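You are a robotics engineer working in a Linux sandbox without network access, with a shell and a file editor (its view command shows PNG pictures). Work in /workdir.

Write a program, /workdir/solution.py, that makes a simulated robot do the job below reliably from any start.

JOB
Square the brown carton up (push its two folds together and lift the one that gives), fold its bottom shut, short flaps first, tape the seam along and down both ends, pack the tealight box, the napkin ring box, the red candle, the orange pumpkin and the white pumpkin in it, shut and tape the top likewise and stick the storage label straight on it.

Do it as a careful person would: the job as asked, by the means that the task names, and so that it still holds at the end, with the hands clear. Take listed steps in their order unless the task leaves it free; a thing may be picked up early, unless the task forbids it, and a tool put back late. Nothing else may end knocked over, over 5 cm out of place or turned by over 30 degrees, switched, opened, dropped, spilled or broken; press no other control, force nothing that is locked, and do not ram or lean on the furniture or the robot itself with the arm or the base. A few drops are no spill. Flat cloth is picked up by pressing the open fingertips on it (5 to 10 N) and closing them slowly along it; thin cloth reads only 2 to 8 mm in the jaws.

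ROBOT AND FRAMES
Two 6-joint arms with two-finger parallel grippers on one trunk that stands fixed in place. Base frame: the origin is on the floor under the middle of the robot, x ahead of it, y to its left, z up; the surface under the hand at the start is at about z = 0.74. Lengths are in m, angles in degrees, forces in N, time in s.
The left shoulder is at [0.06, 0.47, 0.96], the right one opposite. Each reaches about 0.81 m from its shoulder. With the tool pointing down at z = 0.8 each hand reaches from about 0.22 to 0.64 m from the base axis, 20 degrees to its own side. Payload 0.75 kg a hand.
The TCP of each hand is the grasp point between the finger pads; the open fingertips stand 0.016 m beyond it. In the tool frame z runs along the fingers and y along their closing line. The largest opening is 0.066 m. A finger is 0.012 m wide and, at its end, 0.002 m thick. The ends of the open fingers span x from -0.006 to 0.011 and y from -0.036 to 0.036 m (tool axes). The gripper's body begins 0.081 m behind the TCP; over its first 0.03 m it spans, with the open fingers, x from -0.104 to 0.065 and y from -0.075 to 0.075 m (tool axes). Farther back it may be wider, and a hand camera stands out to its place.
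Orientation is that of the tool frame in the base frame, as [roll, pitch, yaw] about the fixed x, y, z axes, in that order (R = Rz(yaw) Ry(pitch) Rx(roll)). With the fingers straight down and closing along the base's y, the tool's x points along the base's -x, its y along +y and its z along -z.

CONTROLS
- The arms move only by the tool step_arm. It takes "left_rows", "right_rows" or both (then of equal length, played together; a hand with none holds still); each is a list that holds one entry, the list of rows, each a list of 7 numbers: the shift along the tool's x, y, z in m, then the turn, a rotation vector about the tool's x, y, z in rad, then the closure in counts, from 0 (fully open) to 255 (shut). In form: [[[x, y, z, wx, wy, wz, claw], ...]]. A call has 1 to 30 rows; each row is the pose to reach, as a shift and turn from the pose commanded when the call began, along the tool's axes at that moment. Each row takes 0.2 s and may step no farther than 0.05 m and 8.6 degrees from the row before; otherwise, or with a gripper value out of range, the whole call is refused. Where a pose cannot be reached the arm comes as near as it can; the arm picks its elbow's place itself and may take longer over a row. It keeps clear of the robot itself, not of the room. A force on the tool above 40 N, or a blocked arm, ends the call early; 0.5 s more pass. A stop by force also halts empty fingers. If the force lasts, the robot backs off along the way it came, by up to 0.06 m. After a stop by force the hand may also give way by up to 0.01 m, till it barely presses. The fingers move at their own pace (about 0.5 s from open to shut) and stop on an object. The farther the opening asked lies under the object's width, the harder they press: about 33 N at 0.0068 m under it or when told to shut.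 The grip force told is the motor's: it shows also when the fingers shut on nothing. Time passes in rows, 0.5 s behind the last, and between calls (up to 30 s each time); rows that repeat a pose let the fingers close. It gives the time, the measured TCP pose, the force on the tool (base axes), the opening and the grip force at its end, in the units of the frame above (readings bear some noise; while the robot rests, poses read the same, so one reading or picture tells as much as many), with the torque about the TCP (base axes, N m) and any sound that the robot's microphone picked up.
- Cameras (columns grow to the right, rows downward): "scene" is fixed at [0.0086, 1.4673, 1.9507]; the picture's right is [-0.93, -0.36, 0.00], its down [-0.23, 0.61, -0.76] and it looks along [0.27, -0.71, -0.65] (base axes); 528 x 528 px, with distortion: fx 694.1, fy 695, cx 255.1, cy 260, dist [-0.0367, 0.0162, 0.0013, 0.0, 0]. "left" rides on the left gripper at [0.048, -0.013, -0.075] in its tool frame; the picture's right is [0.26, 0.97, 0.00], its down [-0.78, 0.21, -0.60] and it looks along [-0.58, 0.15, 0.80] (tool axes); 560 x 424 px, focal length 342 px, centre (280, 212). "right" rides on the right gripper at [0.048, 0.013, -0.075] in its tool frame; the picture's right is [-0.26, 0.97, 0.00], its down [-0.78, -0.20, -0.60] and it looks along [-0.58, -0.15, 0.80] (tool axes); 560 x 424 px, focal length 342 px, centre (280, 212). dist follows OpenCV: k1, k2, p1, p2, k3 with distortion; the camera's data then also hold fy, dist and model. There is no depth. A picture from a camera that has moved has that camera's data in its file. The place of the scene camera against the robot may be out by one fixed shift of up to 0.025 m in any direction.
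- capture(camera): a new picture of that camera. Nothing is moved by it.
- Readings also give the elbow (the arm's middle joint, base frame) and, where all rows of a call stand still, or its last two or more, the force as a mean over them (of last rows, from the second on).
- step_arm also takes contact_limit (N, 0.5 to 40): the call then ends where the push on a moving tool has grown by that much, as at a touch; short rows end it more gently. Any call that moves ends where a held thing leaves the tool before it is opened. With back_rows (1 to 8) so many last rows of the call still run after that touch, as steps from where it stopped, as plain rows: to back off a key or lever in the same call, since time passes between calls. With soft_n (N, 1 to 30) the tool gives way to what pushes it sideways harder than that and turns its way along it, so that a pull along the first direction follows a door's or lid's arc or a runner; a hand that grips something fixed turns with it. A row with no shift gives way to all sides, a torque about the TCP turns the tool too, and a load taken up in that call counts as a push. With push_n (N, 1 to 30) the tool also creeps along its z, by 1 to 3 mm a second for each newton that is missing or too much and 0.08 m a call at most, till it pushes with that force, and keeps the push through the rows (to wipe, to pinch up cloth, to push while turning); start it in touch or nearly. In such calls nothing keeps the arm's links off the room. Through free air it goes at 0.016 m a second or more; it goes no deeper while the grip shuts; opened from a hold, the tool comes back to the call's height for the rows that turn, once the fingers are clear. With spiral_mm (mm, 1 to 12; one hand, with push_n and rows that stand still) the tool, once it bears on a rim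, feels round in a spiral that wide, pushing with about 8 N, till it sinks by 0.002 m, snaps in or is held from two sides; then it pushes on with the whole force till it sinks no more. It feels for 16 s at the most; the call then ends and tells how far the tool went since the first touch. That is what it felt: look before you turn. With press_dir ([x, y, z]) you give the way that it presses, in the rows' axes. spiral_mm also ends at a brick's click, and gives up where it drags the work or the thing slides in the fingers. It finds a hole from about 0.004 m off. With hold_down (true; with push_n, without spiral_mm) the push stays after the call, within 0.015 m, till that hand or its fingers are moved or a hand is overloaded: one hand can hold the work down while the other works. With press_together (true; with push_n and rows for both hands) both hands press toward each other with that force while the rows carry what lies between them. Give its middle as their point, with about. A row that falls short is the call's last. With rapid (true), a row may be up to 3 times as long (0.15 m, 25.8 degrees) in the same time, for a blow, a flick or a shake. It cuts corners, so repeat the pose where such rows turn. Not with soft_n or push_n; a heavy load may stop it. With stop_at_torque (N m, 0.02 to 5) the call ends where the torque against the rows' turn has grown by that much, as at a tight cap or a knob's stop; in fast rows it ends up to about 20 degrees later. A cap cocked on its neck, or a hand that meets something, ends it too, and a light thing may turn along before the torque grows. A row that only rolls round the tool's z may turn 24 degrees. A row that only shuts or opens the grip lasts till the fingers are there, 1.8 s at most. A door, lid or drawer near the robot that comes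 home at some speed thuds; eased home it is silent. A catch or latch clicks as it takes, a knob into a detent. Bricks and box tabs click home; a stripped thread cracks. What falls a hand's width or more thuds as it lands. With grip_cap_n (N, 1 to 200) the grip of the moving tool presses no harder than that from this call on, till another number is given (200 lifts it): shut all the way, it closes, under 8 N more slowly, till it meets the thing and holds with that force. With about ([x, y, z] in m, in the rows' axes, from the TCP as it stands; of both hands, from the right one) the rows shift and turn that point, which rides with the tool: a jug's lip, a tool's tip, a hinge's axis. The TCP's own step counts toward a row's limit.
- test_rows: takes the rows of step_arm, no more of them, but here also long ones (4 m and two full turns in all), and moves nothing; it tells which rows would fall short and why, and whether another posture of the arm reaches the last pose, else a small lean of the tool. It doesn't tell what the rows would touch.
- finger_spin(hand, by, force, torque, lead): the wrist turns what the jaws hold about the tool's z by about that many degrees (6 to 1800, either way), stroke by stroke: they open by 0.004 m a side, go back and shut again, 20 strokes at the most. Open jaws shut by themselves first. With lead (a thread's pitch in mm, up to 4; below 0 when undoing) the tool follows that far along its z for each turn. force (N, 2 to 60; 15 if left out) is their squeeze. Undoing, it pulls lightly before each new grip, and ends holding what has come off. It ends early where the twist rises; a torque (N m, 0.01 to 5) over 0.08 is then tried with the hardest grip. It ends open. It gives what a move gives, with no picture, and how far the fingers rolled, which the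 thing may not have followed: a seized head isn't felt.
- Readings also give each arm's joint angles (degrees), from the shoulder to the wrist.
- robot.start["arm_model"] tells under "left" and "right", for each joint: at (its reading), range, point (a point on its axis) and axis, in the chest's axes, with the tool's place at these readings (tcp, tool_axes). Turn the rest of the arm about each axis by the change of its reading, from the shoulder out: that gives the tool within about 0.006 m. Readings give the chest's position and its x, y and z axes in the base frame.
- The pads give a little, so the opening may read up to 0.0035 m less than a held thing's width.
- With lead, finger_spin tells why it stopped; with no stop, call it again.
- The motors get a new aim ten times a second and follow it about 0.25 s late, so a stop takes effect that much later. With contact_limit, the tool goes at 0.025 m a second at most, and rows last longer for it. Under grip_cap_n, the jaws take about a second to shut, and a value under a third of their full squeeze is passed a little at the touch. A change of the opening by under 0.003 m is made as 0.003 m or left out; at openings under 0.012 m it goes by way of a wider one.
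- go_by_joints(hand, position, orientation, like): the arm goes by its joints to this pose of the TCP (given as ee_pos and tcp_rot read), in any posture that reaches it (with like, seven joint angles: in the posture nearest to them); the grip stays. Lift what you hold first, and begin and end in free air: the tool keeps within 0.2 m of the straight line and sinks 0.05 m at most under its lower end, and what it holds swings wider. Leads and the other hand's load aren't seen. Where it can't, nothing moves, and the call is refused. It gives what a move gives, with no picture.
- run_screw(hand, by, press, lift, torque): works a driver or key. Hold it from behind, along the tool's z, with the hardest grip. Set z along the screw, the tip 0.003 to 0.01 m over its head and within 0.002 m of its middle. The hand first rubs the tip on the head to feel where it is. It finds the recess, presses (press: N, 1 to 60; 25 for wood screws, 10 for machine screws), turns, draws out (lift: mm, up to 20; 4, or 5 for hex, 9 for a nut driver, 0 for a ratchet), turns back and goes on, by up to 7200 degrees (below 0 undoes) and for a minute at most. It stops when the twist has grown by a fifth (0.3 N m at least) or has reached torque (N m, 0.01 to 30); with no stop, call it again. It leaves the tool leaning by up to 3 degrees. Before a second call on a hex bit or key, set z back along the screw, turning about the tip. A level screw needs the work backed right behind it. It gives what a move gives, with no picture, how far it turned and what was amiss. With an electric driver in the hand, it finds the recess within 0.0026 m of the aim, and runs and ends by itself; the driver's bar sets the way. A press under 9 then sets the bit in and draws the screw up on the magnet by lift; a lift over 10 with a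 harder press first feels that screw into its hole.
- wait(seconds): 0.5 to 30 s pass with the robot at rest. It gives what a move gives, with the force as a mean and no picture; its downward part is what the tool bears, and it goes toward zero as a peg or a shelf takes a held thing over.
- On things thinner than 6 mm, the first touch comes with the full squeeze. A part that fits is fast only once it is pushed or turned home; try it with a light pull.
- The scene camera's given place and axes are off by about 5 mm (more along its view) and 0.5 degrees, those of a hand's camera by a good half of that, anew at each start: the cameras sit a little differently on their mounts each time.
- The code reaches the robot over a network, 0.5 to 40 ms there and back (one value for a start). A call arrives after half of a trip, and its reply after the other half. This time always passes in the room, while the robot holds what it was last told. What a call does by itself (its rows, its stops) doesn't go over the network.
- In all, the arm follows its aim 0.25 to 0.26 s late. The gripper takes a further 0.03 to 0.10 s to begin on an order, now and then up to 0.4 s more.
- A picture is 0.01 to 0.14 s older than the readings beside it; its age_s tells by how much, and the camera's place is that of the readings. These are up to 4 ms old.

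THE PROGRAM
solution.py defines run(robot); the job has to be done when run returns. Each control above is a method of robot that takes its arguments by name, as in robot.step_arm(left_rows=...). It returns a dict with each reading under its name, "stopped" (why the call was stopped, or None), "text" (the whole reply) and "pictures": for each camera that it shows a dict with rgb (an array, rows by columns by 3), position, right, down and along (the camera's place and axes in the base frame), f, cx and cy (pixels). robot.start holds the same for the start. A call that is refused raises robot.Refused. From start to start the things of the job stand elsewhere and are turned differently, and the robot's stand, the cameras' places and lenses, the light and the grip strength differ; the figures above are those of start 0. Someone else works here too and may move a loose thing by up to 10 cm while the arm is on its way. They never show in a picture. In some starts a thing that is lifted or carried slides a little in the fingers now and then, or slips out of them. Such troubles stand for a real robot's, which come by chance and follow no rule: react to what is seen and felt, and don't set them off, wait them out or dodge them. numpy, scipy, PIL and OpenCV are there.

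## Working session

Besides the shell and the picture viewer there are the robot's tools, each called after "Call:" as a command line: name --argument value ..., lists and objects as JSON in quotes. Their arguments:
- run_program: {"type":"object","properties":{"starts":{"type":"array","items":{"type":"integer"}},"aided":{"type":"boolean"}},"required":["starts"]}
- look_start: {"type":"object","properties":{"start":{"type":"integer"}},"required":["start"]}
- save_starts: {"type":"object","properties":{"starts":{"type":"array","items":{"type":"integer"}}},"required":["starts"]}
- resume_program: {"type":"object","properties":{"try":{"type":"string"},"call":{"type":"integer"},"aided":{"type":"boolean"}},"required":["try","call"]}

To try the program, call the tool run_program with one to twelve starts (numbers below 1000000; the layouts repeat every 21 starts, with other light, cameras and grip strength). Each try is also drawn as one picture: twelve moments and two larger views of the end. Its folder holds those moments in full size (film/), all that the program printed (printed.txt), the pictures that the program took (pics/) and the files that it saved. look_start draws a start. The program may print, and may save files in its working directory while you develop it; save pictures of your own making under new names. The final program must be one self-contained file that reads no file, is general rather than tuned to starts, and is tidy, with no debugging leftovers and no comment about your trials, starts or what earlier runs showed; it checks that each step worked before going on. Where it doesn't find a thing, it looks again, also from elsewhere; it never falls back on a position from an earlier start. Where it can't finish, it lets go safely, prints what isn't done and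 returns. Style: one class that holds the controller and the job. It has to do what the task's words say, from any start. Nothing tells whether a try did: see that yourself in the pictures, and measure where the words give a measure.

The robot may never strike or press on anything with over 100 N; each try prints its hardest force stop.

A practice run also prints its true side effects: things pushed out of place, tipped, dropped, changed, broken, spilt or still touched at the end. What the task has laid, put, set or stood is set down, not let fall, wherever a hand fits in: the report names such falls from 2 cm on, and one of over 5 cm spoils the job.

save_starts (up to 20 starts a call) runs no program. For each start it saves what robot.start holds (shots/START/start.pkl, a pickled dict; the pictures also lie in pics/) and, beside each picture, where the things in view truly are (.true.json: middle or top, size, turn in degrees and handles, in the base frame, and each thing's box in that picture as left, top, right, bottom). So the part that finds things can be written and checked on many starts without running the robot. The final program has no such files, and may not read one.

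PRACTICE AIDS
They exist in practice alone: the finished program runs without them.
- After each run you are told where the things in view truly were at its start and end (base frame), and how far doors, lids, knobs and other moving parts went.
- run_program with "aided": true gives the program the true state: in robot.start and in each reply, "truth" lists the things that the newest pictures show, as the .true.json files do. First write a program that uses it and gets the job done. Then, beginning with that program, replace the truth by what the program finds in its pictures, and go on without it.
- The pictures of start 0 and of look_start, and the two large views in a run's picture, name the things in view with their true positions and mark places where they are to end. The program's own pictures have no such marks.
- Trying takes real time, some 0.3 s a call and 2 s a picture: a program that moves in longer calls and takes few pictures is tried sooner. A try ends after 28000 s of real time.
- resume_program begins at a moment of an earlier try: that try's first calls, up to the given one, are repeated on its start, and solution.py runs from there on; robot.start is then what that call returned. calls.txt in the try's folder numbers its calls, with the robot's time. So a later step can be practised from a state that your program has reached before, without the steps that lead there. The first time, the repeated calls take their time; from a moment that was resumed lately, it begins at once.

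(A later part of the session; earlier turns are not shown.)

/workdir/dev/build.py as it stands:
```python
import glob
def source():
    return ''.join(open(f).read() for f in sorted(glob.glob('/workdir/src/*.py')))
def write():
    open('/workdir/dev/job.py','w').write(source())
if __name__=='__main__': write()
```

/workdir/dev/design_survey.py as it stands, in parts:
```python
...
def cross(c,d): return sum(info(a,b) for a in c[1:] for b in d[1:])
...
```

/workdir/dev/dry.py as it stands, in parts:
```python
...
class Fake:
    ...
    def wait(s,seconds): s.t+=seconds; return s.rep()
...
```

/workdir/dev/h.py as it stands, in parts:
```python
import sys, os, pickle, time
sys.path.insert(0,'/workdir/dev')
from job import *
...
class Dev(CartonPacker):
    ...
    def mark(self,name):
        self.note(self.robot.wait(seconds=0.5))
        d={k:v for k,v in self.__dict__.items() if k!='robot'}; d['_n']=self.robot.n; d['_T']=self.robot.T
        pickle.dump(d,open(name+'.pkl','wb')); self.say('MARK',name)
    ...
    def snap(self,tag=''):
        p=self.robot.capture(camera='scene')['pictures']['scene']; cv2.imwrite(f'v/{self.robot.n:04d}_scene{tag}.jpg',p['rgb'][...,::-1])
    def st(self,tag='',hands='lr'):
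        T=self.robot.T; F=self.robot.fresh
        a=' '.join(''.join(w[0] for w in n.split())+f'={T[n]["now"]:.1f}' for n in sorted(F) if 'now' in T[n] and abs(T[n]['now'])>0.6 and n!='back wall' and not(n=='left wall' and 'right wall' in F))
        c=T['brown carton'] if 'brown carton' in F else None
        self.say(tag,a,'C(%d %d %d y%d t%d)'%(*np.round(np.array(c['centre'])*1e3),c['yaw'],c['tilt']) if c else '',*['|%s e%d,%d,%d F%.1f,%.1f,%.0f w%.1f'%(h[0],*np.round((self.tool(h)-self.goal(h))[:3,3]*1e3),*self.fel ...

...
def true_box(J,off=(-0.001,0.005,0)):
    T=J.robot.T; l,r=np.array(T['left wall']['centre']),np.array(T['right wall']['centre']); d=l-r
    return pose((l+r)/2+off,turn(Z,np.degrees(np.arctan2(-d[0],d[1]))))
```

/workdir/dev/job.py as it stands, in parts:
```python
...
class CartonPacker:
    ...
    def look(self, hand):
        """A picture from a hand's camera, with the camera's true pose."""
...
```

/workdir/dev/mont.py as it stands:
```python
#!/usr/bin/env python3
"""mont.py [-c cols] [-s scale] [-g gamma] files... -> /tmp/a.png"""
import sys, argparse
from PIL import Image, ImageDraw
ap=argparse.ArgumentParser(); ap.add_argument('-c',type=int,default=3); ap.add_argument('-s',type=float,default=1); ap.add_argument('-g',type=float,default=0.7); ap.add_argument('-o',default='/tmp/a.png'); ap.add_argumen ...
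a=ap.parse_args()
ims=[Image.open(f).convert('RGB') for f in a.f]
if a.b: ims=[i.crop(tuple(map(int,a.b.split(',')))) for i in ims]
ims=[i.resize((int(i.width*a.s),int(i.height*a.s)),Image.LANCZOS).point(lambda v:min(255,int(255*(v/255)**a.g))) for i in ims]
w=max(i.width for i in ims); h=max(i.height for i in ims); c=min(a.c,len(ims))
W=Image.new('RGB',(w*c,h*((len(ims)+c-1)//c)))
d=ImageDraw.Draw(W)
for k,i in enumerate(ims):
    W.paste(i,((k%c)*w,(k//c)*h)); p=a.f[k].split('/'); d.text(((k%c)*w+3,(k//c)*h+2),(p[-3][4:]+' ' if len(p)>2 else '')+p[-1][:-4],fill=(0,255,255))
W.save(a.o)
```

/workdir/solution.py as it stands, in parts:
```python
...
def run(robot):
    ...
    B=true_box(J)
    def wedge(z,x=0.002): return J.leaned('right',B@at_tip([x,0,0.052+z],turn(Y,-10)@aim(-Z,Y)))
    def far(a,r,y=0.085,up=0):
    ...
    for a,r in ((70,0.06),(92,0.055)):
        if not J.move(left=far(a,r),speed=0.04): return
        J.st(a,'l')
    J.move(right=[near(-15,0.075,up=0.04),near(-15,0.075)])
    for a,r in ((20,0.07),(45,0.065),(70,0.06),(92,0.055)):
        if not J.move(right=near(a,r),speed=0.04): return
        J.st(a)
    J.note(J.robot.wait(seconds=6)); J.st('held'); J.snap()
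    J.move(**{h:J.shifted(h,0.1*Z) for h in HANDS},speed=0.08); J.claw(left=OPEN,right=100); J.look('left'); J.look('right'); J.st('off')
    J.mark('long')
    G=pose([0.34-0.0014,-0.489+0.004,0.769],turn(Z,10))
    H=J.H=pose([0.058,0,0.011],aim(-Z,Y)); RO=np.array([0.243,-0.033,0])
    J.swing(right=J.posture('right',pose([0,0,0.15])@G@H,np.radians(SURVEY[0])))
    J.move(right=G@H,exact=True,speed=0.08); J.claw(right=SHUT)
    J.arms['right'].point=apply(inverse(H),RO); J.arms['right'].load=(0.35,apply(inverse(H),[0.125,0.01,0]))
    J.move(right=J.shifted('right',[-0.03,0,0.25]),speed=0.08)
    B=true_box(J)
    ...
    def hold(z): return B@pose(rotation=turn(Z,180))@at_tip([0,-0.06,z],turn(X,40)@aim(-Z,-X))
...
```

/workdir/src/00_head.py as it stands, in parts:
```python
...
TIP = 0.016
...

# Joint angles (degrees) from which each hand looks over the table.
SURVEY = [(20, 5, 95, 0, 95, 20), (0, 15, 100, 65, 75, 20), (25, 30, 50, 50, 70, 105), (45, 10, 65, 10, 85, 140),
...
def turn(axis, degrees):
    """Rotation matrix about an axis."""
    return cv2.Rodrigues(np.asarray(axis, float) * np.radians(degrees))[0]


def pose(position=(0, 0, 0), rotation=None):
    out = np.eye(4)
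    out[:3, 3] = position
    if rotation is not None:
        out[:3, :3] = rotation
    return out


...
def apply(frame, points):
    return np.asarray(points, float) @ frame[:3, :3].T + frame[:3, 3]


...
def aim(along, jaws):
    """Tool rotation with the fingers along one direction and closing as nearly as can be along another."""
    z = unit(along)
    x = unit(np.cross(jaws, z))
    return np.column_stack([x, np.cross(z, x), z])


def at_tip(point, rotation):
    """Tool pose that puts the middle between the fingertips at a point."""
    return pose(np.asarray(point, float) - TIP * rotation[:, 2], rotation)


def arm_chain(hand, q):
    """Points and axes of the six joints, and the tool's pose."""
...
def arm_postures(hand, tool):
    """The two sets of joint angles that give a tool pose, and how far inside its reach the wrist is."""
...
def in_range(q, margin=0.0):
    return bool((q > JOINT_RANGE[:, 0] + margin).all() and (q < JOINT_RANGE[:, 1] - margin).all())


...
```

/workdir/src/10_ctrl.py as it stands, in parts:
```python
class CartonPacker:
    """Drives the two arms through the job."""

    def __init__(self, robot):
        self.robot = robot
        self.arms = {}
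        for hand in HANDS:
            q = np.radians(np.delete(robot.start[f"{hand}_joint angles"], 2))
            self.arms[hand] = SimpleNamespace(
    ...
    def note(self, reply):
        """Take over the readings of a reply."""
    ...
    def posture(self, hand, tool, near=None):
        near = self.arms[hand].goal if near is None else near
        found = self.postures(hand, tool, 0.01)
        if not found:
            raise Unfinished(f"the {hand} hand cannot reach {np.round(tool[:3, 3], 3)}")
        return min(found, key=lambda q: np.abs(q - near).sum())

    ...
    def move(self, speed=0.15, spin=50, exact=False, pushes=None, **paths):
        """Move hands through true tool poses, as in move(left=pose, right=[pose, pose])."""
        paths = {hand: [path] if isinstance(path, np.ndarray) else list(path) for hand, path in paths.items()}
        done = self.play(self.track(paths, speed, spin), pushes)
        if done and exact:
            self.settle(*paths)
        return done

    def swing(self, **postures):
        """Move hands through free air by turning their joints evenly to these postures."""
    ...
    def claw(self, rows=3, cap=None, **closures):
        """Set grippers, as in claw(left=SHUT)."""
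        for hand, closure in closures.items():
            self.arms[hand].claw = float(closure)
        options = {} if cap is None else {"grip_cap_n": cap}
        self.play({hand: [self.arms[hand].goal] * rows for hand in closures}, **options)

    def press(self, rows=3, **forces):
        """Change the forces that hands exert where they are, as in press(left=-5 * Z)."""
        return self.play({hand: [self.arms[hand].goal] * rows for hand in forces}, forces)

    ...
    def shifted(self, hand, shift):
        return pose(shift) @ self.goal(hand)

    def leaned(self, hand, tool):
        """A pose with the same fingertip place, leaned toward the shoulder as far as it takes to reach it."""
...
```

Call:
resume_program --try "025_start5" --call 126 --aided true

```text
start 5: the program ran to its end; ended at 233 s after 45 calls; force stops 0; side effects: decor carton left bottom is still touched; decor carton back bottom is still touched; tape gun is still touched; picture: runs/027_start5/film.png
truly, at the start (base frame, m): brown carton middle [0.45, -0.015, 0.742], turned -90.0 degrees; tealight box middle [0.5, 0.196, 0.758], turned 86.0 degrees; brown carton inside top [0.4, -0.015, 0.828], turned -90.0 degrees; napkin ring box middle [0.525, 0.389, 0.76], turned -142.0 degrees; red candle middle [0.638, 0.074, 0.761], turned 150.0 degrees; orange pumpkin middle [0.412, 0.186, 0.762], turned -51.0 degrees; white pumpkin middle [0.377, 0.388, 0.762], turned 151.0 degrees; storage label middle [0.675, -0.44, 0.815], turned -90.0 degrees; brown carton back bottom flap middle [0.351, -0.185, 0.752], turned to 0.0 degrees (shut 90.0, open 0.0); brown carton front bottom flap middle [0.351, -0.015, 0.742], turned to 0.0 degrees (shut 90.0, open 0.0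); brown carton right bottom flap middle [0.355, -0.22, 0.745], turned to -0.0 degrees (shut 90.0, open 0.0); brown carton left bottom flap middle [0.355, 0.02, 0.749], turned to 0.0 degrees (shut 90.0, open 0.0); brown carton back wall middle [0.45, -0.185, 0.752], turned to 178.0 degrees (shut 90.0, open 0.0); brown carton left wall middle [0.45, 0.02, 0.749], turned to 2.0 degrees (shut 90.0, open 0.0); brown carton right wall middle [0.45, -0.22, 0.745], turned to 2.0 degrees (shut 90.0, open 0.0); brown carton back top flap middle [0.549, -0.185, 0.752], turned to 0.0 degrees (shut 90.0, open 0.0)
truly, at the end (base frame, m): brown carton middle [0.268, -0.113, 0.881], turned -69.0 degrees; brown carton inside top [0.348, -0.081, 0.932], turned -69.0 degrees; napkin ring box middle [0.525, 0.389, 0.76], turned -142.0 degrees; red candle middle [0.638, 0.074, 0.761], turned 150.0 degrees; white pumpkin middle [0.377, 0.388, 0.762], turned 151.0 degrees; storage label middle [0.675, -0.44, 0.815], turned -90.0 degrees; brown carton left bottom flap middle [0.32, -0.008, 0.938], turned to 83.8 degrees (shut 90.0, open 0.0); red tape gun middle [0.452, -0.312, 1.053], turned -129.0 degrees; brown carton back bottom flap middle [0.419, -0.055, 0.98], turned to 14.6 degrees (shut 90.0, open 0.0); brown carton left wall middle [0.306, 0.031, 0.881], turned to 89.4 degrees (shut 90.0, open 0.0); brown carton back wall middle [0.43, -0.052, 0.882], turned to 90.6 degrees (shut 90.0, open 0.0); brown carton front bottom flap middle [0.268, -0.112, 0.98], turned to 1.4 degrees (shut 90.0, open 0.0); brown carton right bottom flap middle [0.377, -0.156, 0.939], turned to 84.1 degrees (shut 90.0, open 0.0); brown carton left top flap middle [0.306, 0.031, 0.786], turned to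 0.0 degrees (shut 90.0, open 0.0); brown carton right wall middle [0.393, -0.196, 0.883], turned to 89.4 degrees (shut 90.0, open 0.0); brown carton front top flap middle [0.27, -0.113, 0.783], turned to 2.0 degrees (shut 90.0, open 0.0)
truly, parts that move: brown carton back bottom flap turns from 90 (shut) to 0 (open) degrees: 0 at the start, -0.2 to 31.1 on the way, 14.6 at the end; brown carton front bottom flap turns from 90 (shut) to 0 (open) degrees: 0 at the start, -1.4 to 3.7 on the way, 1.4 at the end; brown carton right bottom flap turns from 90 (shut) to 0 (open) degrees: -0 at the start, -0 to 104 on the way, 84.1 at the end; brown carton left bottom flap turns from 90 (shut) to 0 (open) degrees: 0 at the start, 0 to 95 on the way, 83.8 at the end; brown carton back wall turns from 90 (shut) to 0 (open) degrees: 178 at the start, 90.6 to 178 on the way, 90.6 at the end; brown carton left wall turns from 90 (shut) to 0 (open) degrees: 2 at the start, 2 to 89.4 on the way, 89.4 at the end; brown carton right wall turns from 90 (shut) to 0 (open) degrees: 2 at the start, 2 to 89.4 on the way, 89.4 at the end; brown carton back top flap turns from 90 (shut) to 0 (open) degrees: 0 at the start, -0.8 to 1.1 on the way, -0.8 at the end
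2,1.8,5 w3.5 |r e-1,1,1 F-0.1,0.4,2 w65.8
[135 184s] 45 bbf=27.6 btf=-0.8 fbf=-1.4 ftf=3.4 lbf=92.6 rbf=104.0 rw=88.3 C(339 -51 881 y-90 t90) |l e9,6,23 F0.3,1.6,11 w3.9 |r e-1,1,1 F-0.1,0.4,2 w65.8
[137 186s] out bbf=31.1 btf=-0.8 fbf=-1.4 ftf=3.4 lbf=82.5 rbf=88.1 rw=88.2 C(339 -51 881 y-90 t90) |l e10,5,26 F0.1,1.8,11 w4.1 |r e0,0,-6 F2.8,2.9,-8 w65.9
[138 187s] 70 bbf=13.1 fbf=-1.4 ftf=2.0 lbf=79.7 rbf=88.6 rw=87.7 C(305 -85 881 y-77 t90) |l e1,-1,0 F-0.2,0.4,-1 w4.1
[139 188s] 92 bbf=13.1 fbf=-1.4 ftf=2.0 lbf=79.7 rbf=88.6 rw=87.7 C(305 -85 881 y-77 t90) |l e1,0,0 F-0.1,0.3,-1 w4.1
[141 192s] 20 bbf=13.1 lbf=79.7 rbf=84.1 rw=89.0 C(307 -85 881 y-77 t90) |l e2,1,-1 F0.1,0.3,-0 w4.1 |r e1,1,1 F-1.9,-1.8,8 w65.9
[142 193s] 45 bbf=13.1 fbf=3.7 lbf=79.7 rbf=84.1 rw=89.0 C(307 -85 881 y-77 t90) |l e2,1,-1 F0.1,0.3,-0 w4.1 |r e-1,3,6 F-1.9,-1.1,4 w65.9
[143 194s] 70 bbf=13.1 fbf=1.0 lbf=79.7 rbf=84.1 rw=89.0 C(307 -85 881 y-77 t90) |l e2,1,-1 F0.2,0.2,-0 w4.1 |r e-1,0,1 F-1.2,-0.8,-2 w65.9
[144 196s] 92 bbf=13.1 fbf=3.7 lbf=79.6 rbf=84.1 rw=89.0 C(307 -85 881 y-77 t90) |l e2,1,-1 F0.2,0.2,-0 w3.9 |r e4,4,20 F-2.3,-2.5,11 w65.9
[145 202s] held bbf=13.1 fbf=3.7 lbf=79.6 rbf=84.1 rw=89.0 C(307 -85 881 y-77 t90) |l e2,1,-1 F0.2,0.2,-0 w3.9 |r e5,4,20 F-2.2,-2.5,11 w65.9
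[150 206s] off bbf=13.1 fbf=1.4 ftf=0.7 lbf=79.6 rbf=84.1 rw=88.8 C(308 -85 881 y-76 t90) |l e0,0,-1 F1.4,-1.4,0 w65.9 |r e2,0,-1 F0.6,0.5,1 w40.0
[151 207s] MARK long
[  36.0813  -15.1269  139.3711 -148.0869   41.534   -29.031 ]
[163 228s] 0.09 bbf=15.0 fbf=1.4 ftf=1.6 lbf=79.6 rbf=84.1 rw=89.0 C(276 -110 881 y-69 t90) |l e1,0,3 F-1.8,3.4,5 w65.9
[164 229s] 0.07 bbf=14.5 fbf=1.4 ftf=2.0 lbf=79.5 rbf=84.1 rw=88.9 C(272 -113 881 y-69 t90) |l e2,0,3 F-1.9,3.6,6 w65.9
[165 230s] 0.063 bbf=14.4 btf=-0.7 fbf=1.4 ftf=1.9 lbf=79.5 rbf=84.1 rw=88.9 C(271 -114 881 y-68 t90) |l e2,0,3 F-3.8,6.6,11 w65.9
[166 231s] 8 bbf=14.4 btf=-0.8 fbf=1.4 ftf=2.0 lbf=83.2 rbf=84.1 rw=89.0 C(270 -113 881 y-68 t90) |l e1,1,-1 F-2.1,4.0,12 w65.9
[167 232s] 14 bbf=14.6 btf=-0.8 fbf=1.4 ftf=2.0 lbf=83.8 rbf=84.1 rw=89.4 C(268 -113 881 y-69 t90) |l e-1,2,-1 F-1.8,3.7,15 w65.9
[170 232s]  bbf=14.6 fbf=1.4 ftf=2.0 lbf=83.8 rbf=84.1 rw=89.4 C(268 -113 881 y-69 t90) |l e-1,2,-1 F-1.8,3.7,15 w65.9 |r e2,-1,-2 F12.3,5.9,-10 w21.7
{'name': 'red tape gun', 'centre': [0.452, -0.312, 1.053], 'size': [0.307, 0.125, 0.058], 'yaw': -128.0, 'tilt': 90, 'foot_top_z': [0.899, 1.206], 'handles': [[0.448, -0.295, 1.146]]}
[171 233s] MARK held
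```

```bash
cd /workdir && head -9 runs/027_start5/printed.txt; ls runs/027_start5/v; python3 dev/mont.py -c 2 runs/027_start5/v/0130*.jpg runs/027_start5/v/0136*.jpg
```

```text
resumed 126 170.9 170.9
[131 178s] 0.005 fbf=-1.4 ftf=1.7 lbf=80.9 rbf=87.9 rw=89.2 C(346 -50 881 y-95 t90) |r e0,0,1 F-0.5,-0.4,0 w65.7
[132 180s] -0.008 btf=1.0 fbf=-1.4 ftf=1.5 lbf=88.7 rbf=95.7 rw=88.9 C(346 -49 882 y-95 t90) |r e0,0,2 F-0.5,-0.4,1 w65.7
[133 180s] -0.018 btf=1.1 fbf=-1.4 ftf=1.4 lbf=95.0 rbf=102.7 rw=88.9 C(346 -49 881 y-95 t90) |r e0,-1,2 F-0.3,-0.2,2 w65.9
[134 182s] 20 bbf=11.4 fbf=-1.4 ftf=2.7 lbf=92.9 rbf=104.0 rw=88.4 C(340 -51 881 y-90 t90) |l e10,8,12 F0.2,1.8,5 w3.5 |r e-1,1,1 F-0.1,0.4,2 w65.8
[135 184s] 45 bbf=27.6 btf=-0.8 fbf=-1.4 ftf=3.4 lbf=92.6 rbf=104.0 rw=88.3 C(339 -51 881 y-90 t90) |l e9,6,23 F0.3,1.6,11 w3.9 |r e-1,1,1 F-0.1,0.4,2 w65.8
[137 186s] out bbf=31.1 btf=-0.8 fbf=-1.4 ftf=3.4 lbf=82.5 rbf=88.1 rw=88.2 C(339 -51 881 y-90 t90) |l e10,5,26 F0.1,1.8,11 w4.1 |r e0,0,-6 F2.8,2.9,-8 w65.9
[138 187s] 70 bbf=13.1 fbf=-1.4 ftf=2.0 lbf=79.7 rbf=88.6 rw=87.7 C(305 -85 881 y-77 t90) |l e1,-1,0 F-0.2,0.4,-1 w4.1
[139 188s] 92 bbf=13.1 fbf=-1.4 ftf=2.0 lbf=79.7 rbf=88.6 rw=87.7 C(305 -85 881 y-77 t90) |l e1,0,0 F-0.1,0.3,-1 w4.1
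0130_right.jpg
0130_right.pkl
0136_scene.jpg
0146_scene.jpg
0149_left.jpg
0149_left.pkl
0150_right.jpg
0150_right.pkl
0168_left.jpg
0168_left.pkl
0169_right.jpg
0169_right.pkl
0170_scene.jpg
```

View /tmp/a.png

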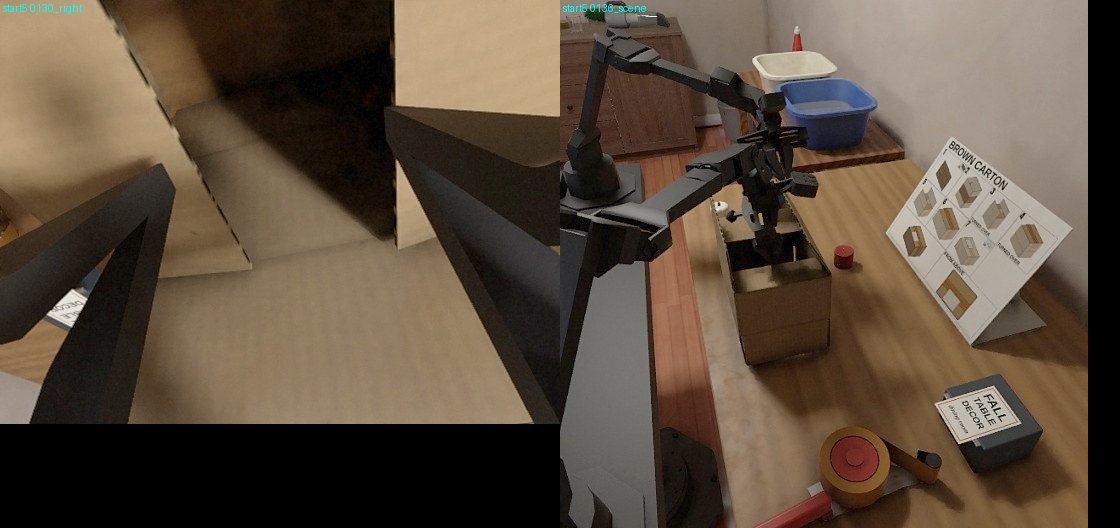

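```bash
cd /workdir
python3 - <<'EOF'
import re
s=open('/workdir/src/00_head.py').read()
add='''def block_points(low, high, step=0.008):
    """Points all over the faces of an upright block."""
    grid = np.stack(np.meshgrid(*[np.linspace(a, b, int(np.ceil((b - a) / step)) + 1) for a, b in zip(low, high)]), -1)
    grid = grid.reshape(-1, 3)
    return grid[(np.isclose(grid, low) | np.isclose(grid, high)).any(1)]


def block(frame, low, high):
    """A solid: the frame at its middle and its half sizes."""
    low, high = np.asarray(low, float), np.asarray(high, float)
    return frame @ pose((low + high) / 2), (high - low) / 2


def clearance(points, solids):
    """Least distance from points to solids; below zero where one lies inside."""
    least = np.inf
    for frame, half in solids:
        beyond = np.abs((points - frame[:3, 3]) @ frame[:3, :3]) - half
        least = min(least, (np.linalg.norm(np.maximum(beyond, 0), axis=1) + np.minimum(beyond.max(1), 0)).min())
    return least


def finger_points(width):
    """Points on the two tapering fingers, in the tool frame."""
    points = []
    for back in np.arange(0, 0.088, 0.004):
        wide, thick = np.interp(back, [0, 0.056], [0.006, 0.027]), np.interp(back, [0, 0.056], [0.003, 0.025])
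        points += [(0.002 + a * wide, side * (width / 2 + b * thick), TIP - back)
                   for a in (-1, -0.5, 0, 0.5, 1) for b in (0, 0.5, 1) for side in (-1, 1) if abs(a) == 1 or b != 0.5]
    return np.array(points)


HAND_POINTS = np.vstack([block_points(low, high, 0.011) for low, high in HAND_BLOCKS])


def flap_frame(box, side, angle, end=1):
    """Frame on a flap's crease with z along the flap and x out of its outer face; sides count from +x round z."""
    hinge = [HALF[side % 2], 0, CREASE[side % 2]]
    return box @ pose(rotation=turn(Z, 90 * side) @ turn(X, 90 - 90 * end)) @ pose(hinge, turn(Y, -angle))


def carton_solids(box, upper=(0, 0, 0, 0), lower=(0, 0, 0, 0)):
    """The four walls, four upper and four lower flaps of the standing carton."""
    solids = [block(box @ pose(rotation=turn(Z, 90 * side)), [HALF[side % 2] - CARD / 2, -HALF[1 - side % 2], -CREASE[side % 2]],
                    [HALF[side % 2] + CARD / 2, HALF[1 - side % 2], CREASE[side % 2]]) for side in range(4)]
    for end, angles in ((1, upper), (-1, lower)):
        solids += [block(flap_frame(box, side, angle, end), [-CARD / 2, 0.003 - HALF[1 - side % 2], 0],
                         [CARD / 2, HALF[1 - side % 2] - 0.003, FLAP]) for side, angle in enumerate(angles)]
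    return solids


class CartonPacker:'''
for f in ('00_head.py','10_ctrl.py'):
    p='/workdir/src/'+f; s=open(p).read()
    if 'class CartonPacker:' in s:
        s=s.replace('class CartonPacker:',add); print('in',f)
    s=s.replace('''# Joint angles (degrees) from''','''# The hand behind its fingers, as blocks in the tool frame: rail, two cameras and wrist.
HAND_BLOCKS = [((-0.02, -0.077, -0.095), (0.02, 0.077, -0.07)), ((0.02, -0.03, -0.1), (0.065, 0.03, -0.07)),
               ((-0.115, -0.03, -0.135), (-0.02, 0.03, -0.088)), ((-0.04, -0.04, -0.23), (0.04, 0.04, -0.095))]

# The carton: from its middle to the long and short walls and to their creases; its flaps and card.
HALF = (0.087, 0.122)
CREASE = (0.056, 0.052)
FLAP = 0.0855
CARD = 0.004

# Joint angles (degrees) from''')
    open(p,'w').write(s)
EOF
cat > dev/geo.py <<'EOF'
import sys; sys.path.insert(0,'/workdir/dev')
import build; build.write()
from h import *
def hand_solids(T): return [block(T,a,b) for a,b in HAND_BLOCKS]
def forearm(hand,T):
    q=arm_postures(hand,T)[0][0]; p=arm_chain(hand,q)[0]
    return block(pose(p[2],aim(p[3]-p[2],np.cross(Z,p[3]-p[2]))),[-.03,-.035,0],[.03,.035,.3])
def hh(L,R,wl=.066,wr=.066):
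    a=apply(L,np.vstack([HAND_POINTS,finger_points(wl)])); b=apply(R,np.vstack([HAND_POINTS,finger_points(wr)]))
    from scipy.spatial import cKDTree
    return min(clearance(a,hand_solids(R)+[forearm('right',R)]),clearance(b,hand_solids(L)+[forearm('left',L)]),cKDTree(a).query(b)[0].min())
def rep(hand,T,w,solids):
    ps,sp=arm_postures(hand,T); ok=[np.round(np.degrees(q[3:])).astype(int).tolist() for q in ps if in_range(q,.08)]
    f=apply(T,finger_points(w)); b=apply(T,HAND_POINTS)
    return '%s spare %d %s fing %s body %d'%(hand[0],sp*1e3,ok,[int(1e3*clearance(f,[s])) for s in solids[4:8]],1e3*clearance(b,solids))
EOF
cat > /tmp/t.py <<'EOF'
import sys; sys.path.insert(0,'/workdir/dev')
from geo import *
B=pose([.432,-.058,.881],turn(Z,-5))
W=B@at_tip([0.012,0,0.034],aim(-Z,Y))
for yaw,t in ((0,60),(-25,60),(-25,70)):
  for a,r in ((0,.07),(25,.07),(50,.07)):
    p=apply(flap_frame(B,2,a),[.008,-.04,r])
    L=at_tip(p,turn(Z,yaw-5)@turn(Y,-t)@aim(-Z,Y))
    S=carton_solids(B,(0,98,a,98))
    print(yaw,t,a,rep('left',L,.004,S),'|',rep('right',W,.066,S),int(1e3*hh(L,W,.004)))
p=apply(flap_frame(B,2,90),[.008,-.04,.06]); L=at_tip(p,turn(Z,-30)@turn(Y,-50)@aim(-Z,Y))
for ty,tx in ((0,10),(0,20),(10,25)):
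  for a,r in ((-10,.075),(25,.07),(50,.07),(90,.06)):
    p=apply(flap_frame(B,0,a),[.01,-.04,r])
    R=at_tip(p,turn(Z,-5)@turn(Y,ty)@turn(X,tx)@aim(-Z,Y))
    S=carton_solids(B,(max(a,0),90,90,90))
    print(ty,tx,a,rep('right',R,.004,S),int(1e3*hh(L,R,.004,.004)))
EOF
python3 /tmp/t.py
```

```text
in 10_ctrl.py
0 60 0 l spare 107 [[-64, 68, 97], [116, -68, -83]] fing [178, 76, 3, 106] body 83 | r spare 18 [[0, 93, 52]] fing [48, 0, 67, 0] body 0 40
0 60 25 l spare 99 [[-64, 65, 95], [116, -65, -85]] fing [147, 71, 5, 100] body 90 | r spare 18 [[0, 93, 52]] fing [48, 0, 35, 0] body -1 10
0 60 50 l spare 95 [[-65, 62, 95], [115, -62, -85]] fing [121, 56, 3, 85] body 67 | r spare 18 [[0, 93, 52]] fing [48, 0, 3, 0] body 0 -2
-25 60 0 l spare 172 [[-71, 38, 92], [109, -38, -88]] fing [176, 76, 2, 108] body 54 | r spare 18 [[0, 93, 52]] fing [48, 0, 67, 0] body 0 40
-25 60 25 l spare 162 [[-71, 35, 89], [109, -35, -91]] fing [145, 71, 3, 104] body 60 | r spare 18 [[0, 93, 52]] fing [48, 0, 35, 0] body -1 12
-25 60 50 l spare 155 [[-73, 32, 90], [107, -32, -90]] fing [119, 56, 1, 94] body 50 | r spare 18 [[0, 93, 52]] fing [48, 0, 3, 0] body 0 3
-25 70 0 l spare 194 [[-94, 41, 114], [86, -41, -66]] fing [176, 75, 2, 107] body 54 | r spare 18 [[0, 93, 52]] fing [48, 0, 67, 0] body 0 41
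-25 70 25 l spare 184 [[-96, 38, 114], [84, -38, -66]] fing [146, 67, 3, 103] body 59 | r spare 18 [[0, 93, 52]] fing [48, 0, 35, 0] body -1 13
-25 70 50 l spare 177 [[-100, 35, 117], [80, -35, -63]] fing [120, 48, 0, 93] body 35 | r spare 18 [[0, 93, 52]] fing [48, 0, 3, 0] body 0 4
0 10 -10 r spare -26 [[8, 108, 42]] fing [6, 105, 124, 75] body 59 98
0 10 25 r spare 5 [[8, 101, 44]] fing [0, 100, 88, 68] body 61 61
0 10 50 r spare 29 [[7, 90, 45]] fing [2, 90, 59, 53] body 68 47
0 10 90 r spare 54 [[7, 79, 44]] fing [7, 72, 21, 11] body 80 51
0 20 -10 r spare -1 [[16, 102, 42]] fing [5, 105, 123, 74] body 46 106
0 20 25 r spare 31 [[15, 84, 39], [-165, -84, -141]] fing [0, 101, 87, 67] body 49 73
0 20 50 r spare 55 [[15, 77, 40], [-165, -77, -140]] fing [1, 91, 59, 52] body 55 62
0 20 90 r spare 81 [[16, 68, 38], [-164, -68, -142]] fing [6, 73, 21, 10] body 66 60
10 25 -10 r spare -14 [[27, 105, 44]] fing [8, 107, 124, 75] body 44 124
10 25 25 r spare 20 [[26, 91, 40], [-154, -91, -140]] fing [0, 101, 88, 66] body 45 90
10 25 50 r spare 46 [[26, 83, 38], [-154, -83, -142]] fing [2, 91, 59, 51] body 52 74
10 25 90 r spare 71 [[26, 74, 35], [-154, -74, -145]] fing [5, 73, 21, 9] body 56 83
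```

```bash
cd /workdir && cat runs/026_start5/solution.py | head -30; cat runs/026_start5/printed.txt | head -12; cat runs/025_start5/solution.py; cat runs/024_start5/printed.txt
```

```text
import sys; sys.path.insert(0,'/workdir/dev')
from h import *
def run(robot):
    J=Dev(robot,'025_start5/short')
    B=true_box(J)
    def lfp(h,a,r,y,t,up=0):
        a=np.radians(a); p=np.array([0.087-r*np.sin(a)+0.005*np.cos(a),-y,0.056+r*np.cos(a)+0.005*np.sin(a)+up])
        return B@pose(rotation=turn(Z,0 if h=='right' else 180))@at_tip(p,turn(Z,-12 if h=="right" else 12)@turn(X,t)@aim(-Z,-X))
    for h in HANDS: J.arms[h].claw=240
    J.move(**{h:[J.shifted(h,0.03*Z),lfp(h,-10,0.075,0.01,50,0.03),lfp(h,-10,0.075,0.0,50)] for h in HANDS})
    for a,r,y in ((20,0.07,0),(45,0.065,0.005),(70,0.06,0.025),(90,0.055,0.04),(95,0.055,0.04)):
        if not J.move(**{h:lfp(h,a,r,y,50-a/9) for h in HANDS},speed=0.04): return
        J.st(a)
    J.snap()
    J.note(J.robot.wait(seconds=6)); J.st('held')
    J.move(**{h:lfp(h,90,0.03,0.08,35,0.1) for h in HANDS},speed=0.08); J.claw(left=OPEN,right=100); J.look('left'); J.look('right'); J.st('off')
    J.mark('long')
    G=pose([0.34-0.0014,-0.489+0.004,0.769],turn(Z,10))
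    H=J.H=pose([0.058,0,0.011],aim(-Z,Y)); RO=np.array([0.243,-0.033,0])
    J.swing(right=J.posture('right',pose([0,0,0.15])@G@H,np.radians(SURVEY[0])))
    J.move(right=G@H,exact=True,speed=0.08); J.claw(right=SHUT)
    J.arms['right'].point=apply(inverse(H),RO); J.arms['right'].load=(0.35,apply(inverse(H),[0.125,0.01,0]))
    J.move(right=J.shifted('right',[-0.03,0,0.25]),speed=0.08)
    B=true_box(J)
    def gun(p,al):
        R=turn(X,-al)@np.column_stack([-Z,-Y,-X]); return B@pose(np.array(p)-R@RO,R)@H
    q=J.posture('right',gun([0,-0.2,0.03],0)); print(np.degrees(q)); J.swing(right=q)
    def hold(z): return B@pose(rotation=turn(Z,180))@at_tip([0,-0.06,z],turn(X,40)@aim(-Z,-X))
    J.move(left=hold(0.13),exact=True)
    for z in (0.09,0.07,0.063): J.move(left=hold(z),speed=0.03); J.st(z,'l')
resumed 126 170.9 170.9
[128 175s] 20 bbf=14.6 fbf=12.9 ftf=1.8 lbf=79.7 rbf=84.1 rw=89.8 C(344 -53 881 y-97 t90) |l e-11,-5,2 F-2.0,0.6,5 w3.4 |r e14,-11,10 F-0.4,-3.2,4 w2.2
[129 176s] 45 bbf=16.4 fbf=14.2 ftf=2.9 lbf=80.1 rbf=84.0 rw=89.7 C(347 -58 881 y-102 t90) |l e-27,-17,17 F-5.8,3.1,13 w2.2 |r e34,-28,27 F-1.9,-8.5,16 w0.8
[130 178s] 70 bbf=20.6 btf=-2.0 fbf=13.3 ftf=3.4 lbf=81.0 rbf=84.2 rw=89.4 C(346 -58 881 y-107 t90) |l e-46,-30,21 F-9.3,3.7,20 w2.0 |r e36,-19,49 F-6.9,-11.7,31 w0.7
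[131] !! step_arm stopped in row 4 (right hand): the force on the tool passed its limit at 41 N (the readings are from after the stop); the commanded pose is now the measured one []
import sys; sys.path.insert(0,'/workdir/dev')
from h import *
def run(robot):
    J=Dev(robot,'024_start5/short')
    B=true_box(J)
    def sf(h,a,r,t,up=0):
        a=np.radians(a); p=np.array([0,-0.122+r*np.sin(a)-0.006*np.cos(a),0.052+r*np.cos(a)+0.005*np.sin(a)+up])
        return B@pose(rotation=turn(Z,0 if h=='right' else 180))@at_tip(p,turn(X,t)@aim(-Z,-X))
    for hold in (0.5,5,25):
        for a,r,t in ((50,0.06,25),(80,0.06,22),(100,0.055,22),(120,0.05,22),(138,0.045,18)):
            if not J.move(**{h:sf(h,a,r,t) for h in HANDS},speed=0.05): break
            if hold==5 or a==138: J.st(a)
        J.note(J.robot.wait(seconds=hold)); J.st('held')
        J.move(**{h:sf(h,90,0.03,22,0.07) for h in HANDS},speed=0.08); J.st('off')
    J.mark('short')
    J.note(J.robot.wait(seconds=20)); J.st()
resumed 88 96.2 96.2
[array([ 31.2266,  13.4081, 135.7661, 126.0874,  69.9934, -63.441 ]), array([  0.4673,  45.4587,  74.6085,  81.4589, 100.4263,  58.6058])] [array([ 27.0459,  14.8156,  94.5666,  47.6146,  56.1384, -82.3667]), array([ 11.4655,  11.7837,  99.2765,  45.269 ,  69.9762, -99.7241])]
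[93 104s] -10 rw=100.2 C(357 -69 881 y-93 t90) |l e-1,0,0 F0.1,-0.1,-3 w65.9 |r e1,-1,0 F-1.3,-1.6,4 w65.9
[94 105s] 20 lbf=9.2 rbf=8.6 rw=96.0 C(357 -60 881 y-95 t90) |l e6,6,1 F-0.4,2.2,1 w65.9 |r e5,-7,0 F-0.5,-2.5,4 w65.9
[95 106s] 45 bbf=-0.8 fbf=-0.9 lbf=27.9 rbf=28.3 rw=96.0 C(357 -60 881 y-95 t90) |l e12,12,3 F0.6,2.8,5 w65.9 |r e11,-13,2 F-1.2,-4.8,5 w65.9
[96 108s] 70 bbf=-3.8 btf=-1.1 fbf=-4.5 ftf=2.0 lbf=50.2 rbf=53.7 rw=95.6 C(354 -59 881 y-95 t90) |l e9,6,11 F-1.2,3.7,12 w65.8 |r e8,-6,9 F-2.0,-4.2,12 w65.9
[97 109s] 90 bbf=-1.7 btf=-1.3 fbf=-2.4 ftf=4.8 lbf=72.9 rbf=75.8 rw=92.6 C(349 -58 881 y-95 t90) |l e1,-3,12 F-2.2,2.8,15 w65.8 |r e6,0,12 F-1.4,-2.3,17 w65.9
[98 110s] 110 bbf=-1.3 fbf=-1.5 ftf=5.0 lbf=98.6 rbf=92.1 rw=92.1 C(349 -57 881 y-94 t90) |l e0,-6,8 F-1.5,1.4,13 w65.9 |r e7,0,16 F-1.7,-2.9,23 w65.9
[99 111s] 130 fbf=-1.5 ftf=3.9 lbf=122.5 rbf=98.4 rw=92.1 C(350 -57 881 y-94 t90) |l e-4,-7,6 F-1.6,0.8,13 w65.9 |r e8,7,26 F-3.0,-3.0,28 w65.9
[101 113s] off fbf=-1.5 ftf=1.9 lbf=62.5 rbf=49.6 rw=92.1 C(348 -56 881 y-95 t90) |l e-2,1,1 F2.5,-3.3,-7 w65.9 |r e0,2,0 F1.8,2.1,-7 w65.9
[104 114s] MARK short
[105 125s]  fbf=-1.5 lbf=62.5 rbf=49.6 rw=92.1 C(348 -56 881 y-95 t90) |l e-2,0,2 F2.0,-2.9,-7 w65.9 |r e0,2,0 F1.7,2.0,-7 w65.9
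```

```bash
cd /workdir && python3 - <<'EOF'
s=open('solution.py').read()
a=s.index("    def wedge"); b=s.index("    J.note(J.robot.wait(seconds=6))")
new='''    def wedge(z,x=0.02): return J.leaned('right',B@at_tip([x,0,0.052+z],turn(Y,-6)@aim(-Z,Y)))
    def near(a,r,t=65,up=0): return at_tip(apply(flap_frame(B,2,a),[.005,-.04,r])+up*Z,turn(Z,-30)@turn(Y,-t)@aim(-Z,Y))
    def far(a,r,up=0): return J.leaned('right',at_tip(apply(flap_frame(B,0,a),[.007,-.05,r])+up*Z,turn(Z,-5)@turn(X,25)@aim(-Z,Y)))
    J.arms['left'].claw=240
    J.move(left=J.shifted('left',[-0.02,0.05,0.03]),right=J.shifted('right',[0,-0.02,0.03]))
    J.swing(left=J.posture('left',near(-15,0.07,up=0.07)))
    J.move(right=wedge(0.12),left=near(-15,0.07))
    J.move(right=wedge(0.03),exact=True)
    if not J.move(right=wedge(-0.014),speed=0.04): return
    J.st('in','r')
    for a in (20,35,50):
        if not J.move(left=near(a,0.07),speed=0.04): return
        J.st(a)
    J.snap()
    J.move(right=wedge(0.12,0.02),speed=0.08); J.st('out')
    J.move(right=far(-15,0.075,up=0.05))
    for a,r,t in ((70,0.065,55),(92,0.06,50)):
        if not J.move(left=near(a,r,t),speed=0.04): return
        J.st(a,'l')
    J.arms['right'].claw=240
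    J.press(left=-6*Z); J.move(right=far(-15,0.075)); J.st('far')
    for a,r in ((20,0.07),(45,0.068),(70,0.063),(95,0.06)):
        if not J.move(right=far(a,r),speed=0.04): return
        J.st(a)
    J.press(right=-5*Z)
'''
s=s[:a]+new+s[b:]
s=s.replace("J.move(**{h:J.shifted(h,0.1*Z) for h in HANDS},speed=0.08)","J.move(left=near(30,0.09,up=0.02),right=far(30,0.09,up=0.02),speed=0.08,pushes={h:0*Z for h in HANDS})")
s=s.replace("J.move(left=hold(0.13),exact=True)","J.swing(left=J.posture('left',hold(0.15))); J.move(left=hold(0.13),exact=True)")
open('solution.py','w').write(s)
EOF
python3 dev/dry.py 2>&1 | tail -3
```

```text
dry ok 64
```

Call:
resume_program --try "025_start5" --call 126 --aided true

```text
start 5: the program crashed; ended at 227 s after 32 calls; force stops 0; side effects: tape gun is still touched; picture: runs/028_start5/film.png
truly, at the start (base frame, m): brown carton middle [0.45, -0.015, 0.742], turned -90.0 degrees; tealight box middle [0.5, 0.196, 0.758], turned 86.0 degrees; brown carton inside top [0.4, -0.015, 0.828], turned -90.0 degrees; napkin ring box middle [0.525, 0.389, 0.76], turned -142.0 degrees; red candle middle [0.638, 0.074, 0.761], turned 150.0 degrees; orange pumpkin middle [0.412, 0.186, 0.762], turned -51.0 degrees; white pumpkin middle [0.377, 0.388, 0.762], turned 151.0 degrees; storage label middle [0.675, -0.44, 0.815], turned -90.0 degrees; brown carton back bottom flap middle [0.351, -0.185, 0.752], turned to 0.0 degrees (shut 90.0, open 0.0); brown carton front bottom flap middle [0.351, -0.015, 0.742], turned to 0.0 degrees (shut 90.0, open 0.0); brown carton right bottom flap middle [0.355, -0.22, 0.745], turned to -0.0 degrees (shut 90.0, open 0.0); brown carton left bottom flap middle [0.355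, 0.02, 0.749], turned to 0.0 degrees (shut 90.0, open 0.0); brown carton back wall middle [0.45, -0.185, 0.752], turned to 178.0 degrees (shut 90.0, open 0.0); brown carton left wall middle [0.45, 0.02, 0.749], turned to 2.0 degrees (shut 90.0, open 0.0); brown carton right wall middle [0.45, -0.22, 0.745], turned to 2.0 degrees (shut 90.0, open 0.0); brown carton back top flap middle [0.549, -0.185, 0.752], turned to 0.0 degrees (shut 90.0, open 0.0)
truly, at the end (base frame, m): brown carton middle [0.407, -0.021, 0.881], turned -119.0 degrees; brown carton inside top [0.482, -0.064, 0.931], turned -119.0 degrees; napkin ring box middle [0.525, 0.389, 0.76], turned -142.0 degrees; red candle middle [0.638, 0.074, 0.761], turned 150.0 degrees; white pumpkin middle [0.377, 0.388, 0.762], turned 151.0 degrees; storage label middle [0.675, -0.44, 0.815], turned -90.0 degrees; red tape gun middle [0.355, -0.281, 1.054], turned -84.0 degrees; brown carton front bottom flap middle [0.406, -0.021, 0.98], turned to -0.6 degrees (shut 90.0, open 0.0); brown carton right bottom flap middle [0.444, -0.131, 0.938], turned to 84.2 degrees (shut 90.0, open 0.0); brown carton left bottom flap middle [0.522, 0.006, 0.941], turned to 79.6 degrees (shut 90.0, open 0.0); brown carton back bottom flap middle [0.559, -0.104, 0.98], turned to -0.3 degrees (shut 90.0, open 0.0); brown carton right wall middle [0.423, -0.169, 0.881], turned to 90.7 degrees (shut 90.0, open 0.0); brown carton left wall middle [0.543, 0.044, 0.881], turned to 90.7 degrees (shut 90.0, open 0.0); brown carton back wall middle [0.559, -0.104, 0.881], turned to 89.3 degrees (shut 90.0, open 0.0); brown carton right top flap middle [0.423, -0.169, 0.787], turned to -0.0 degrees (shut 90.0, open 0.0); brown carton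 left top flap middle [0.543, 0.044, 0.787], turned to 0.0 degrees (shut 90.0, open 0.0)
truly, parts that move: brown carton back bottom flap turns from 90 (shut) to 0 (open) degrees: 0 at the start, -0.3 to 0 on the way, -0.3 at the end; brown carton front bottom flap turns from 90 (shut) to 0 (open) degrees: 0 at the start, -1.4 to 2.3 on the way, -0.6 at the end; brown carton right bottom flap turns from 90 (shut) to 0 (open) degrees: -0 at the start, -0 to 102.1 on the way, 84.2 at the end; brown carton left bottom flap turns from 90 (shut) to 0 (open) degrees: 0 at the start, 0 to 92.5 on the way, 79.6 at the end; brown carton back wall turns from 90 (shut) to 0 (open) degrees: 178 at the start, 87.8 to 178 on the way, 89.3 at the end; brown carton left wall turns from 90 (shut) to 0 (open) degrees: 2 at the start, 2 to 92.2 on the way, 90.7 at the end; brown carton right wall turns from 90 (shut) to 0 (open) degrees: 2 at the start, 2 to 92.2 on the way, 90.7 at the end; brown carton back top flap turns from 90 (shut) to 0 (open) degrees: 0 at the start, 0 to 0.8 on the way, 0.8 at the end
131 182s] in fbf=-1.4 ftf=1.3 lbf=92.5 rbf=100.1 rw=89.2 C(347 -48 881 y-95 t90) |r e0,0,1 F-0.1,0.1,6 w65.9
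[132 183s] 20 btf=0.7 fbf=2.2 ftf=1.2 lbf=84.7 rbf=101.5 rw=90.5 C(360 -38 881 y-100 t90) |l e-3,-2,0 F-2.2,2.2,3 w4.1 |r e1,0,0 F0.1,0.2,6 w65.9
[133 185s] 35 btf=0.7 fbf=2.3 ftf=1.2 lbf=82.2 rbf=102.1 rw=92.2 C(376 -32 881 y-107 t90) |l e-2,-1,0 F-1.1,0.8,4 w4.1 |r e1,0,0 F0.2,0.2,6 w65.9
[134 186s] 50 btf=0.7 fbf=0.9 lbf=82.1 rbf=102.0 rw=92.2 C(386 -33 881 y-111 t90) |l e-8,-5,0 F-2.7,1.8,3 w4.1 |r e6,-4,0 F1.1,-0.1,3 w65.9
[136 188s] out btf=0.8 lbf=79.7 rbf=84.1 rw=91.3 C(394 -29 882 y-115 t90) |l e0,0,1 F0.5,-0.9,3 w4.1 |r e0,-1,-1 F2.6,2.5,-6 w65.9
[138 190s] 70 btf=0.8 lbf=79.6 rbf=84.1 rw=91.2 C(406 -22 881 y-119 t90) |l e-1,-1,0 F-0.5,0.3,5 w4.1
[139 192s] 92 btf=0.8 lbf=79.6 rbf=84.1 rw=91.2 C(406 -22 881 y-119 t90) |l e-1,0,0 F-1.5,1.8,9 w4.1
[141 194s] far btf=0.8 lbf=79.6 rbf=84.1 rw=90.8 C(407 -21 882 y-119 t90) |l e-2,2,-13 F1.0,-1.8,-7 w4.1 |r e3,-2,12 F-2.1,-2.2,10 w3.4
[142 196s] 20 btf=0.8 lbf=79.6 rbf=84.1 rw=90.8 C(407 -21 881 y-119 t90) |l e-2,2,-13 F1.0,-1.8,-7 w4.1 |r e0,0,-1 F-0.4,-0.7,4 w3.6
[143 197s] 45 btf=0.8 lbf=79.6 rbf=84.1 rw=90.8 C(407 -21 881 y-119 t90) |l e-2,2,-13 F1.0,-1.8,-7 w4.1 |r e0,1,0 F-0.6,-0.5,-3 w3.6
[144 198s] 70 btf=0.8 lbf=79.6 rbf=84.1 rw=90.8 C(407 -21 881 y-119 t90) |l e-2,2,-13 F1.0,-1.8,-7 w4.1 |r e1,-1,-2 F0.4,-0.1,0 w3.6
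[145 200s] 95 btf=0.8 lbf=79.6 rbf=86.5 rw=90.8 C(407 -21 881 y-119 t90) |l e-2,2,-13 F1.0,-1.8,-7 w4.1 |r e2,0,1 F-1.2,-1.6,4 w3.5
[147 207s] held btf=0.8 lbf=79.6 rbf=94.9 rw=90.7 C(407 -21 881 y-119 t90) |l e-2,2,-13 F1.0,-1.8,-7 w4.1 |r e-1,-2,-7 F0.5,0.1,2 w3.4
[152 211s] off btf=0.8 lbf=79.6 rbf=84.2 rw=90.7 C(407 -21 881 y-119 t90) |l e0,0,-2 F0.6,-0.7,3 w65.9 |r e1,1,1 F-0.3,-0.0,0 w40.6
[153 212s] MARK long
[ 68.6641   4.4721 117.3141 -89.0955  98.0671 -58.4423]
Traceback (most recent call last):
  File "solution.py", line 45, in run
    J.swing(left=J.posture('left',hold(0.15))); J.move(left=hold(0.13),exact=True)
                 ~~~~~~~~~^^^^^^^^^^^^^^^^^^^
  File "/workdir/dev/job.py", line 299, in posture
    raise Unfinished(f"the {hand} hand cannot reach {np.round(tool[:3, 3], 3)}")
job.Unfinished: the left hand cannot reach [0.516 0.004 1.043]
```

```bash
cd /workdir
python3 - <<'EOF'
s=open('solution.py').read()
a=s.index("    def near"); b=s.index("    J.mark('long')")
new='''    def grip(side,a,out=0,r=0.062): return flap_frame(B,side,a)@at_tip([0,-0.119+0.028-out,r],turn(X,80)@aim(-Z,-X))
    def push(side,a,r,up=0): return at_tip(apply(flap_frame(B,side,a),[.004,-.045,r])+up*Z,flap_frame(B,side,0)[:3,:3]@turn(X,35)@aim(-Z,-X))
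    J.move(left=J.shifted('left',[-0.02,0.07,0.03]),right=J.shifted('right',[0,-0.02,0.03]))
    J.swing(left=J.posture('left',pose(0.04*Z)@grip(2,0,0.07)))
    J.arms['left'].claw=110
    J.move(right=wedge(0.12),left=grip(2,0,0.05))
    J.move(right=wedge(0.03),left=grip(2,0),exact=True,speed=0.08); J.claw(left=SHUT); J.st('grip')
    if not J.move(right=wedge(-0.014),speed=0.04): return
    J.st('in','r')
    for a in (15,30,45):
        if not J.move(left=grip(2,a),speed=0.04): return
        J.st(a)
    J.snap()
    J.move(right=wedge(0.12,0.02),speed=0.08); J.st('out')
    J.move(right=J.shifted('right',[0,-0.1,0]))
    for a in (60,75):
        if not J.move(left=grip(2,a),speed=0.04): return
        J.st(a,'l')
    J.arms['right'].claw=110
    J.swing(right=J.posture('right',pose(0.04*Z)@grip(0,0,0.07)))
    J.move(right=[grip(0,0,0.05),grip(0,0)],exact=True,speed=0.08); J.claw(right=SHUT); J.st('grip')
    for a in (25,50,75):
        if not J.move(right=grip(0,a),speed=0.04): return
        J.st(a)
    J.claw(left=200,right=200); J.move(left=grip(2,65,0.06),right=grip(0,65,0.06),speed=0.06); J.st('let go')
    B=true_box(J)
    J.move(left=pose(0.1*Z)@grip(2,30,0.06),right=pose(0.1*Z)@grip(0,30,0.06))
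    J.swing(left=J.posture('left',push(2,30,0.065,0.05)),right=J.posture('right',push(0,30,0.065,0.05)))
    for h in HANDS: J.arms[h].claw=240
    for a in (30,50,70,92):
        if not J.move(left=push(2,a,0.065),right=push(0,a,0.065),speed=0.04): return
        J.st(a)
    J.press(left=-4*Z,right=-4*Z)
    J.note(J.robot.wait(seconds=6)); J.st('held'); J.snap()
    J.move(left=push(2,40,0.07,0.04),right=push(0,40,0.07,0.04),speed=0.08,pushes={h:0*Z for h in HANDS}); J.move(left=J.shifted('left',0.05*Y),right=J.shifted('right',-0.05*Y)); J.claw(left=OPEN,right=100); J.look('left'); J.look('right'); J.st('off')
'''
s=s[:a]+new+s[b:]
open('solution.py','w').write(s)
EOF
python3 dev/dry.py 2>&1 | tail -12
```

```text
  File "/workdir/dev/dry.py", line 32, in <module>
    with contextlib.redirect_stdout(out): runpy.run_path('/workdir/solution.py')['run'](R)
                                          ~~~~~~~~~~~~~~~~~~~~~~~~~~~~~~~~~~~~~~~~~~~~~^^^
  File "/workdir/solution.py", line 29, in run
    if not J.move(right=grip(0,a),speed=0.04): return
           ~~~~~~^^^^^^^^^^^^^^^^^^^^^^^^^^^^
  File "/workdir/dev/job.py", line 375, in move
    done = self.play(self.track(paths, speed, spin), pushes)
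                     ~~~~~~~~~~^^^^^^^^^^^^^^^^^^^^
  File "/workdir/dev/job.py", line 367, in track
    raise Unfinished(f"the {hand} wrist cannot follow the way to {np.round(end[:3, 3], 3)}")
job.Unfinished: the right wrist cannot follow the way to [ 0.459 -0.163  0.979]
```

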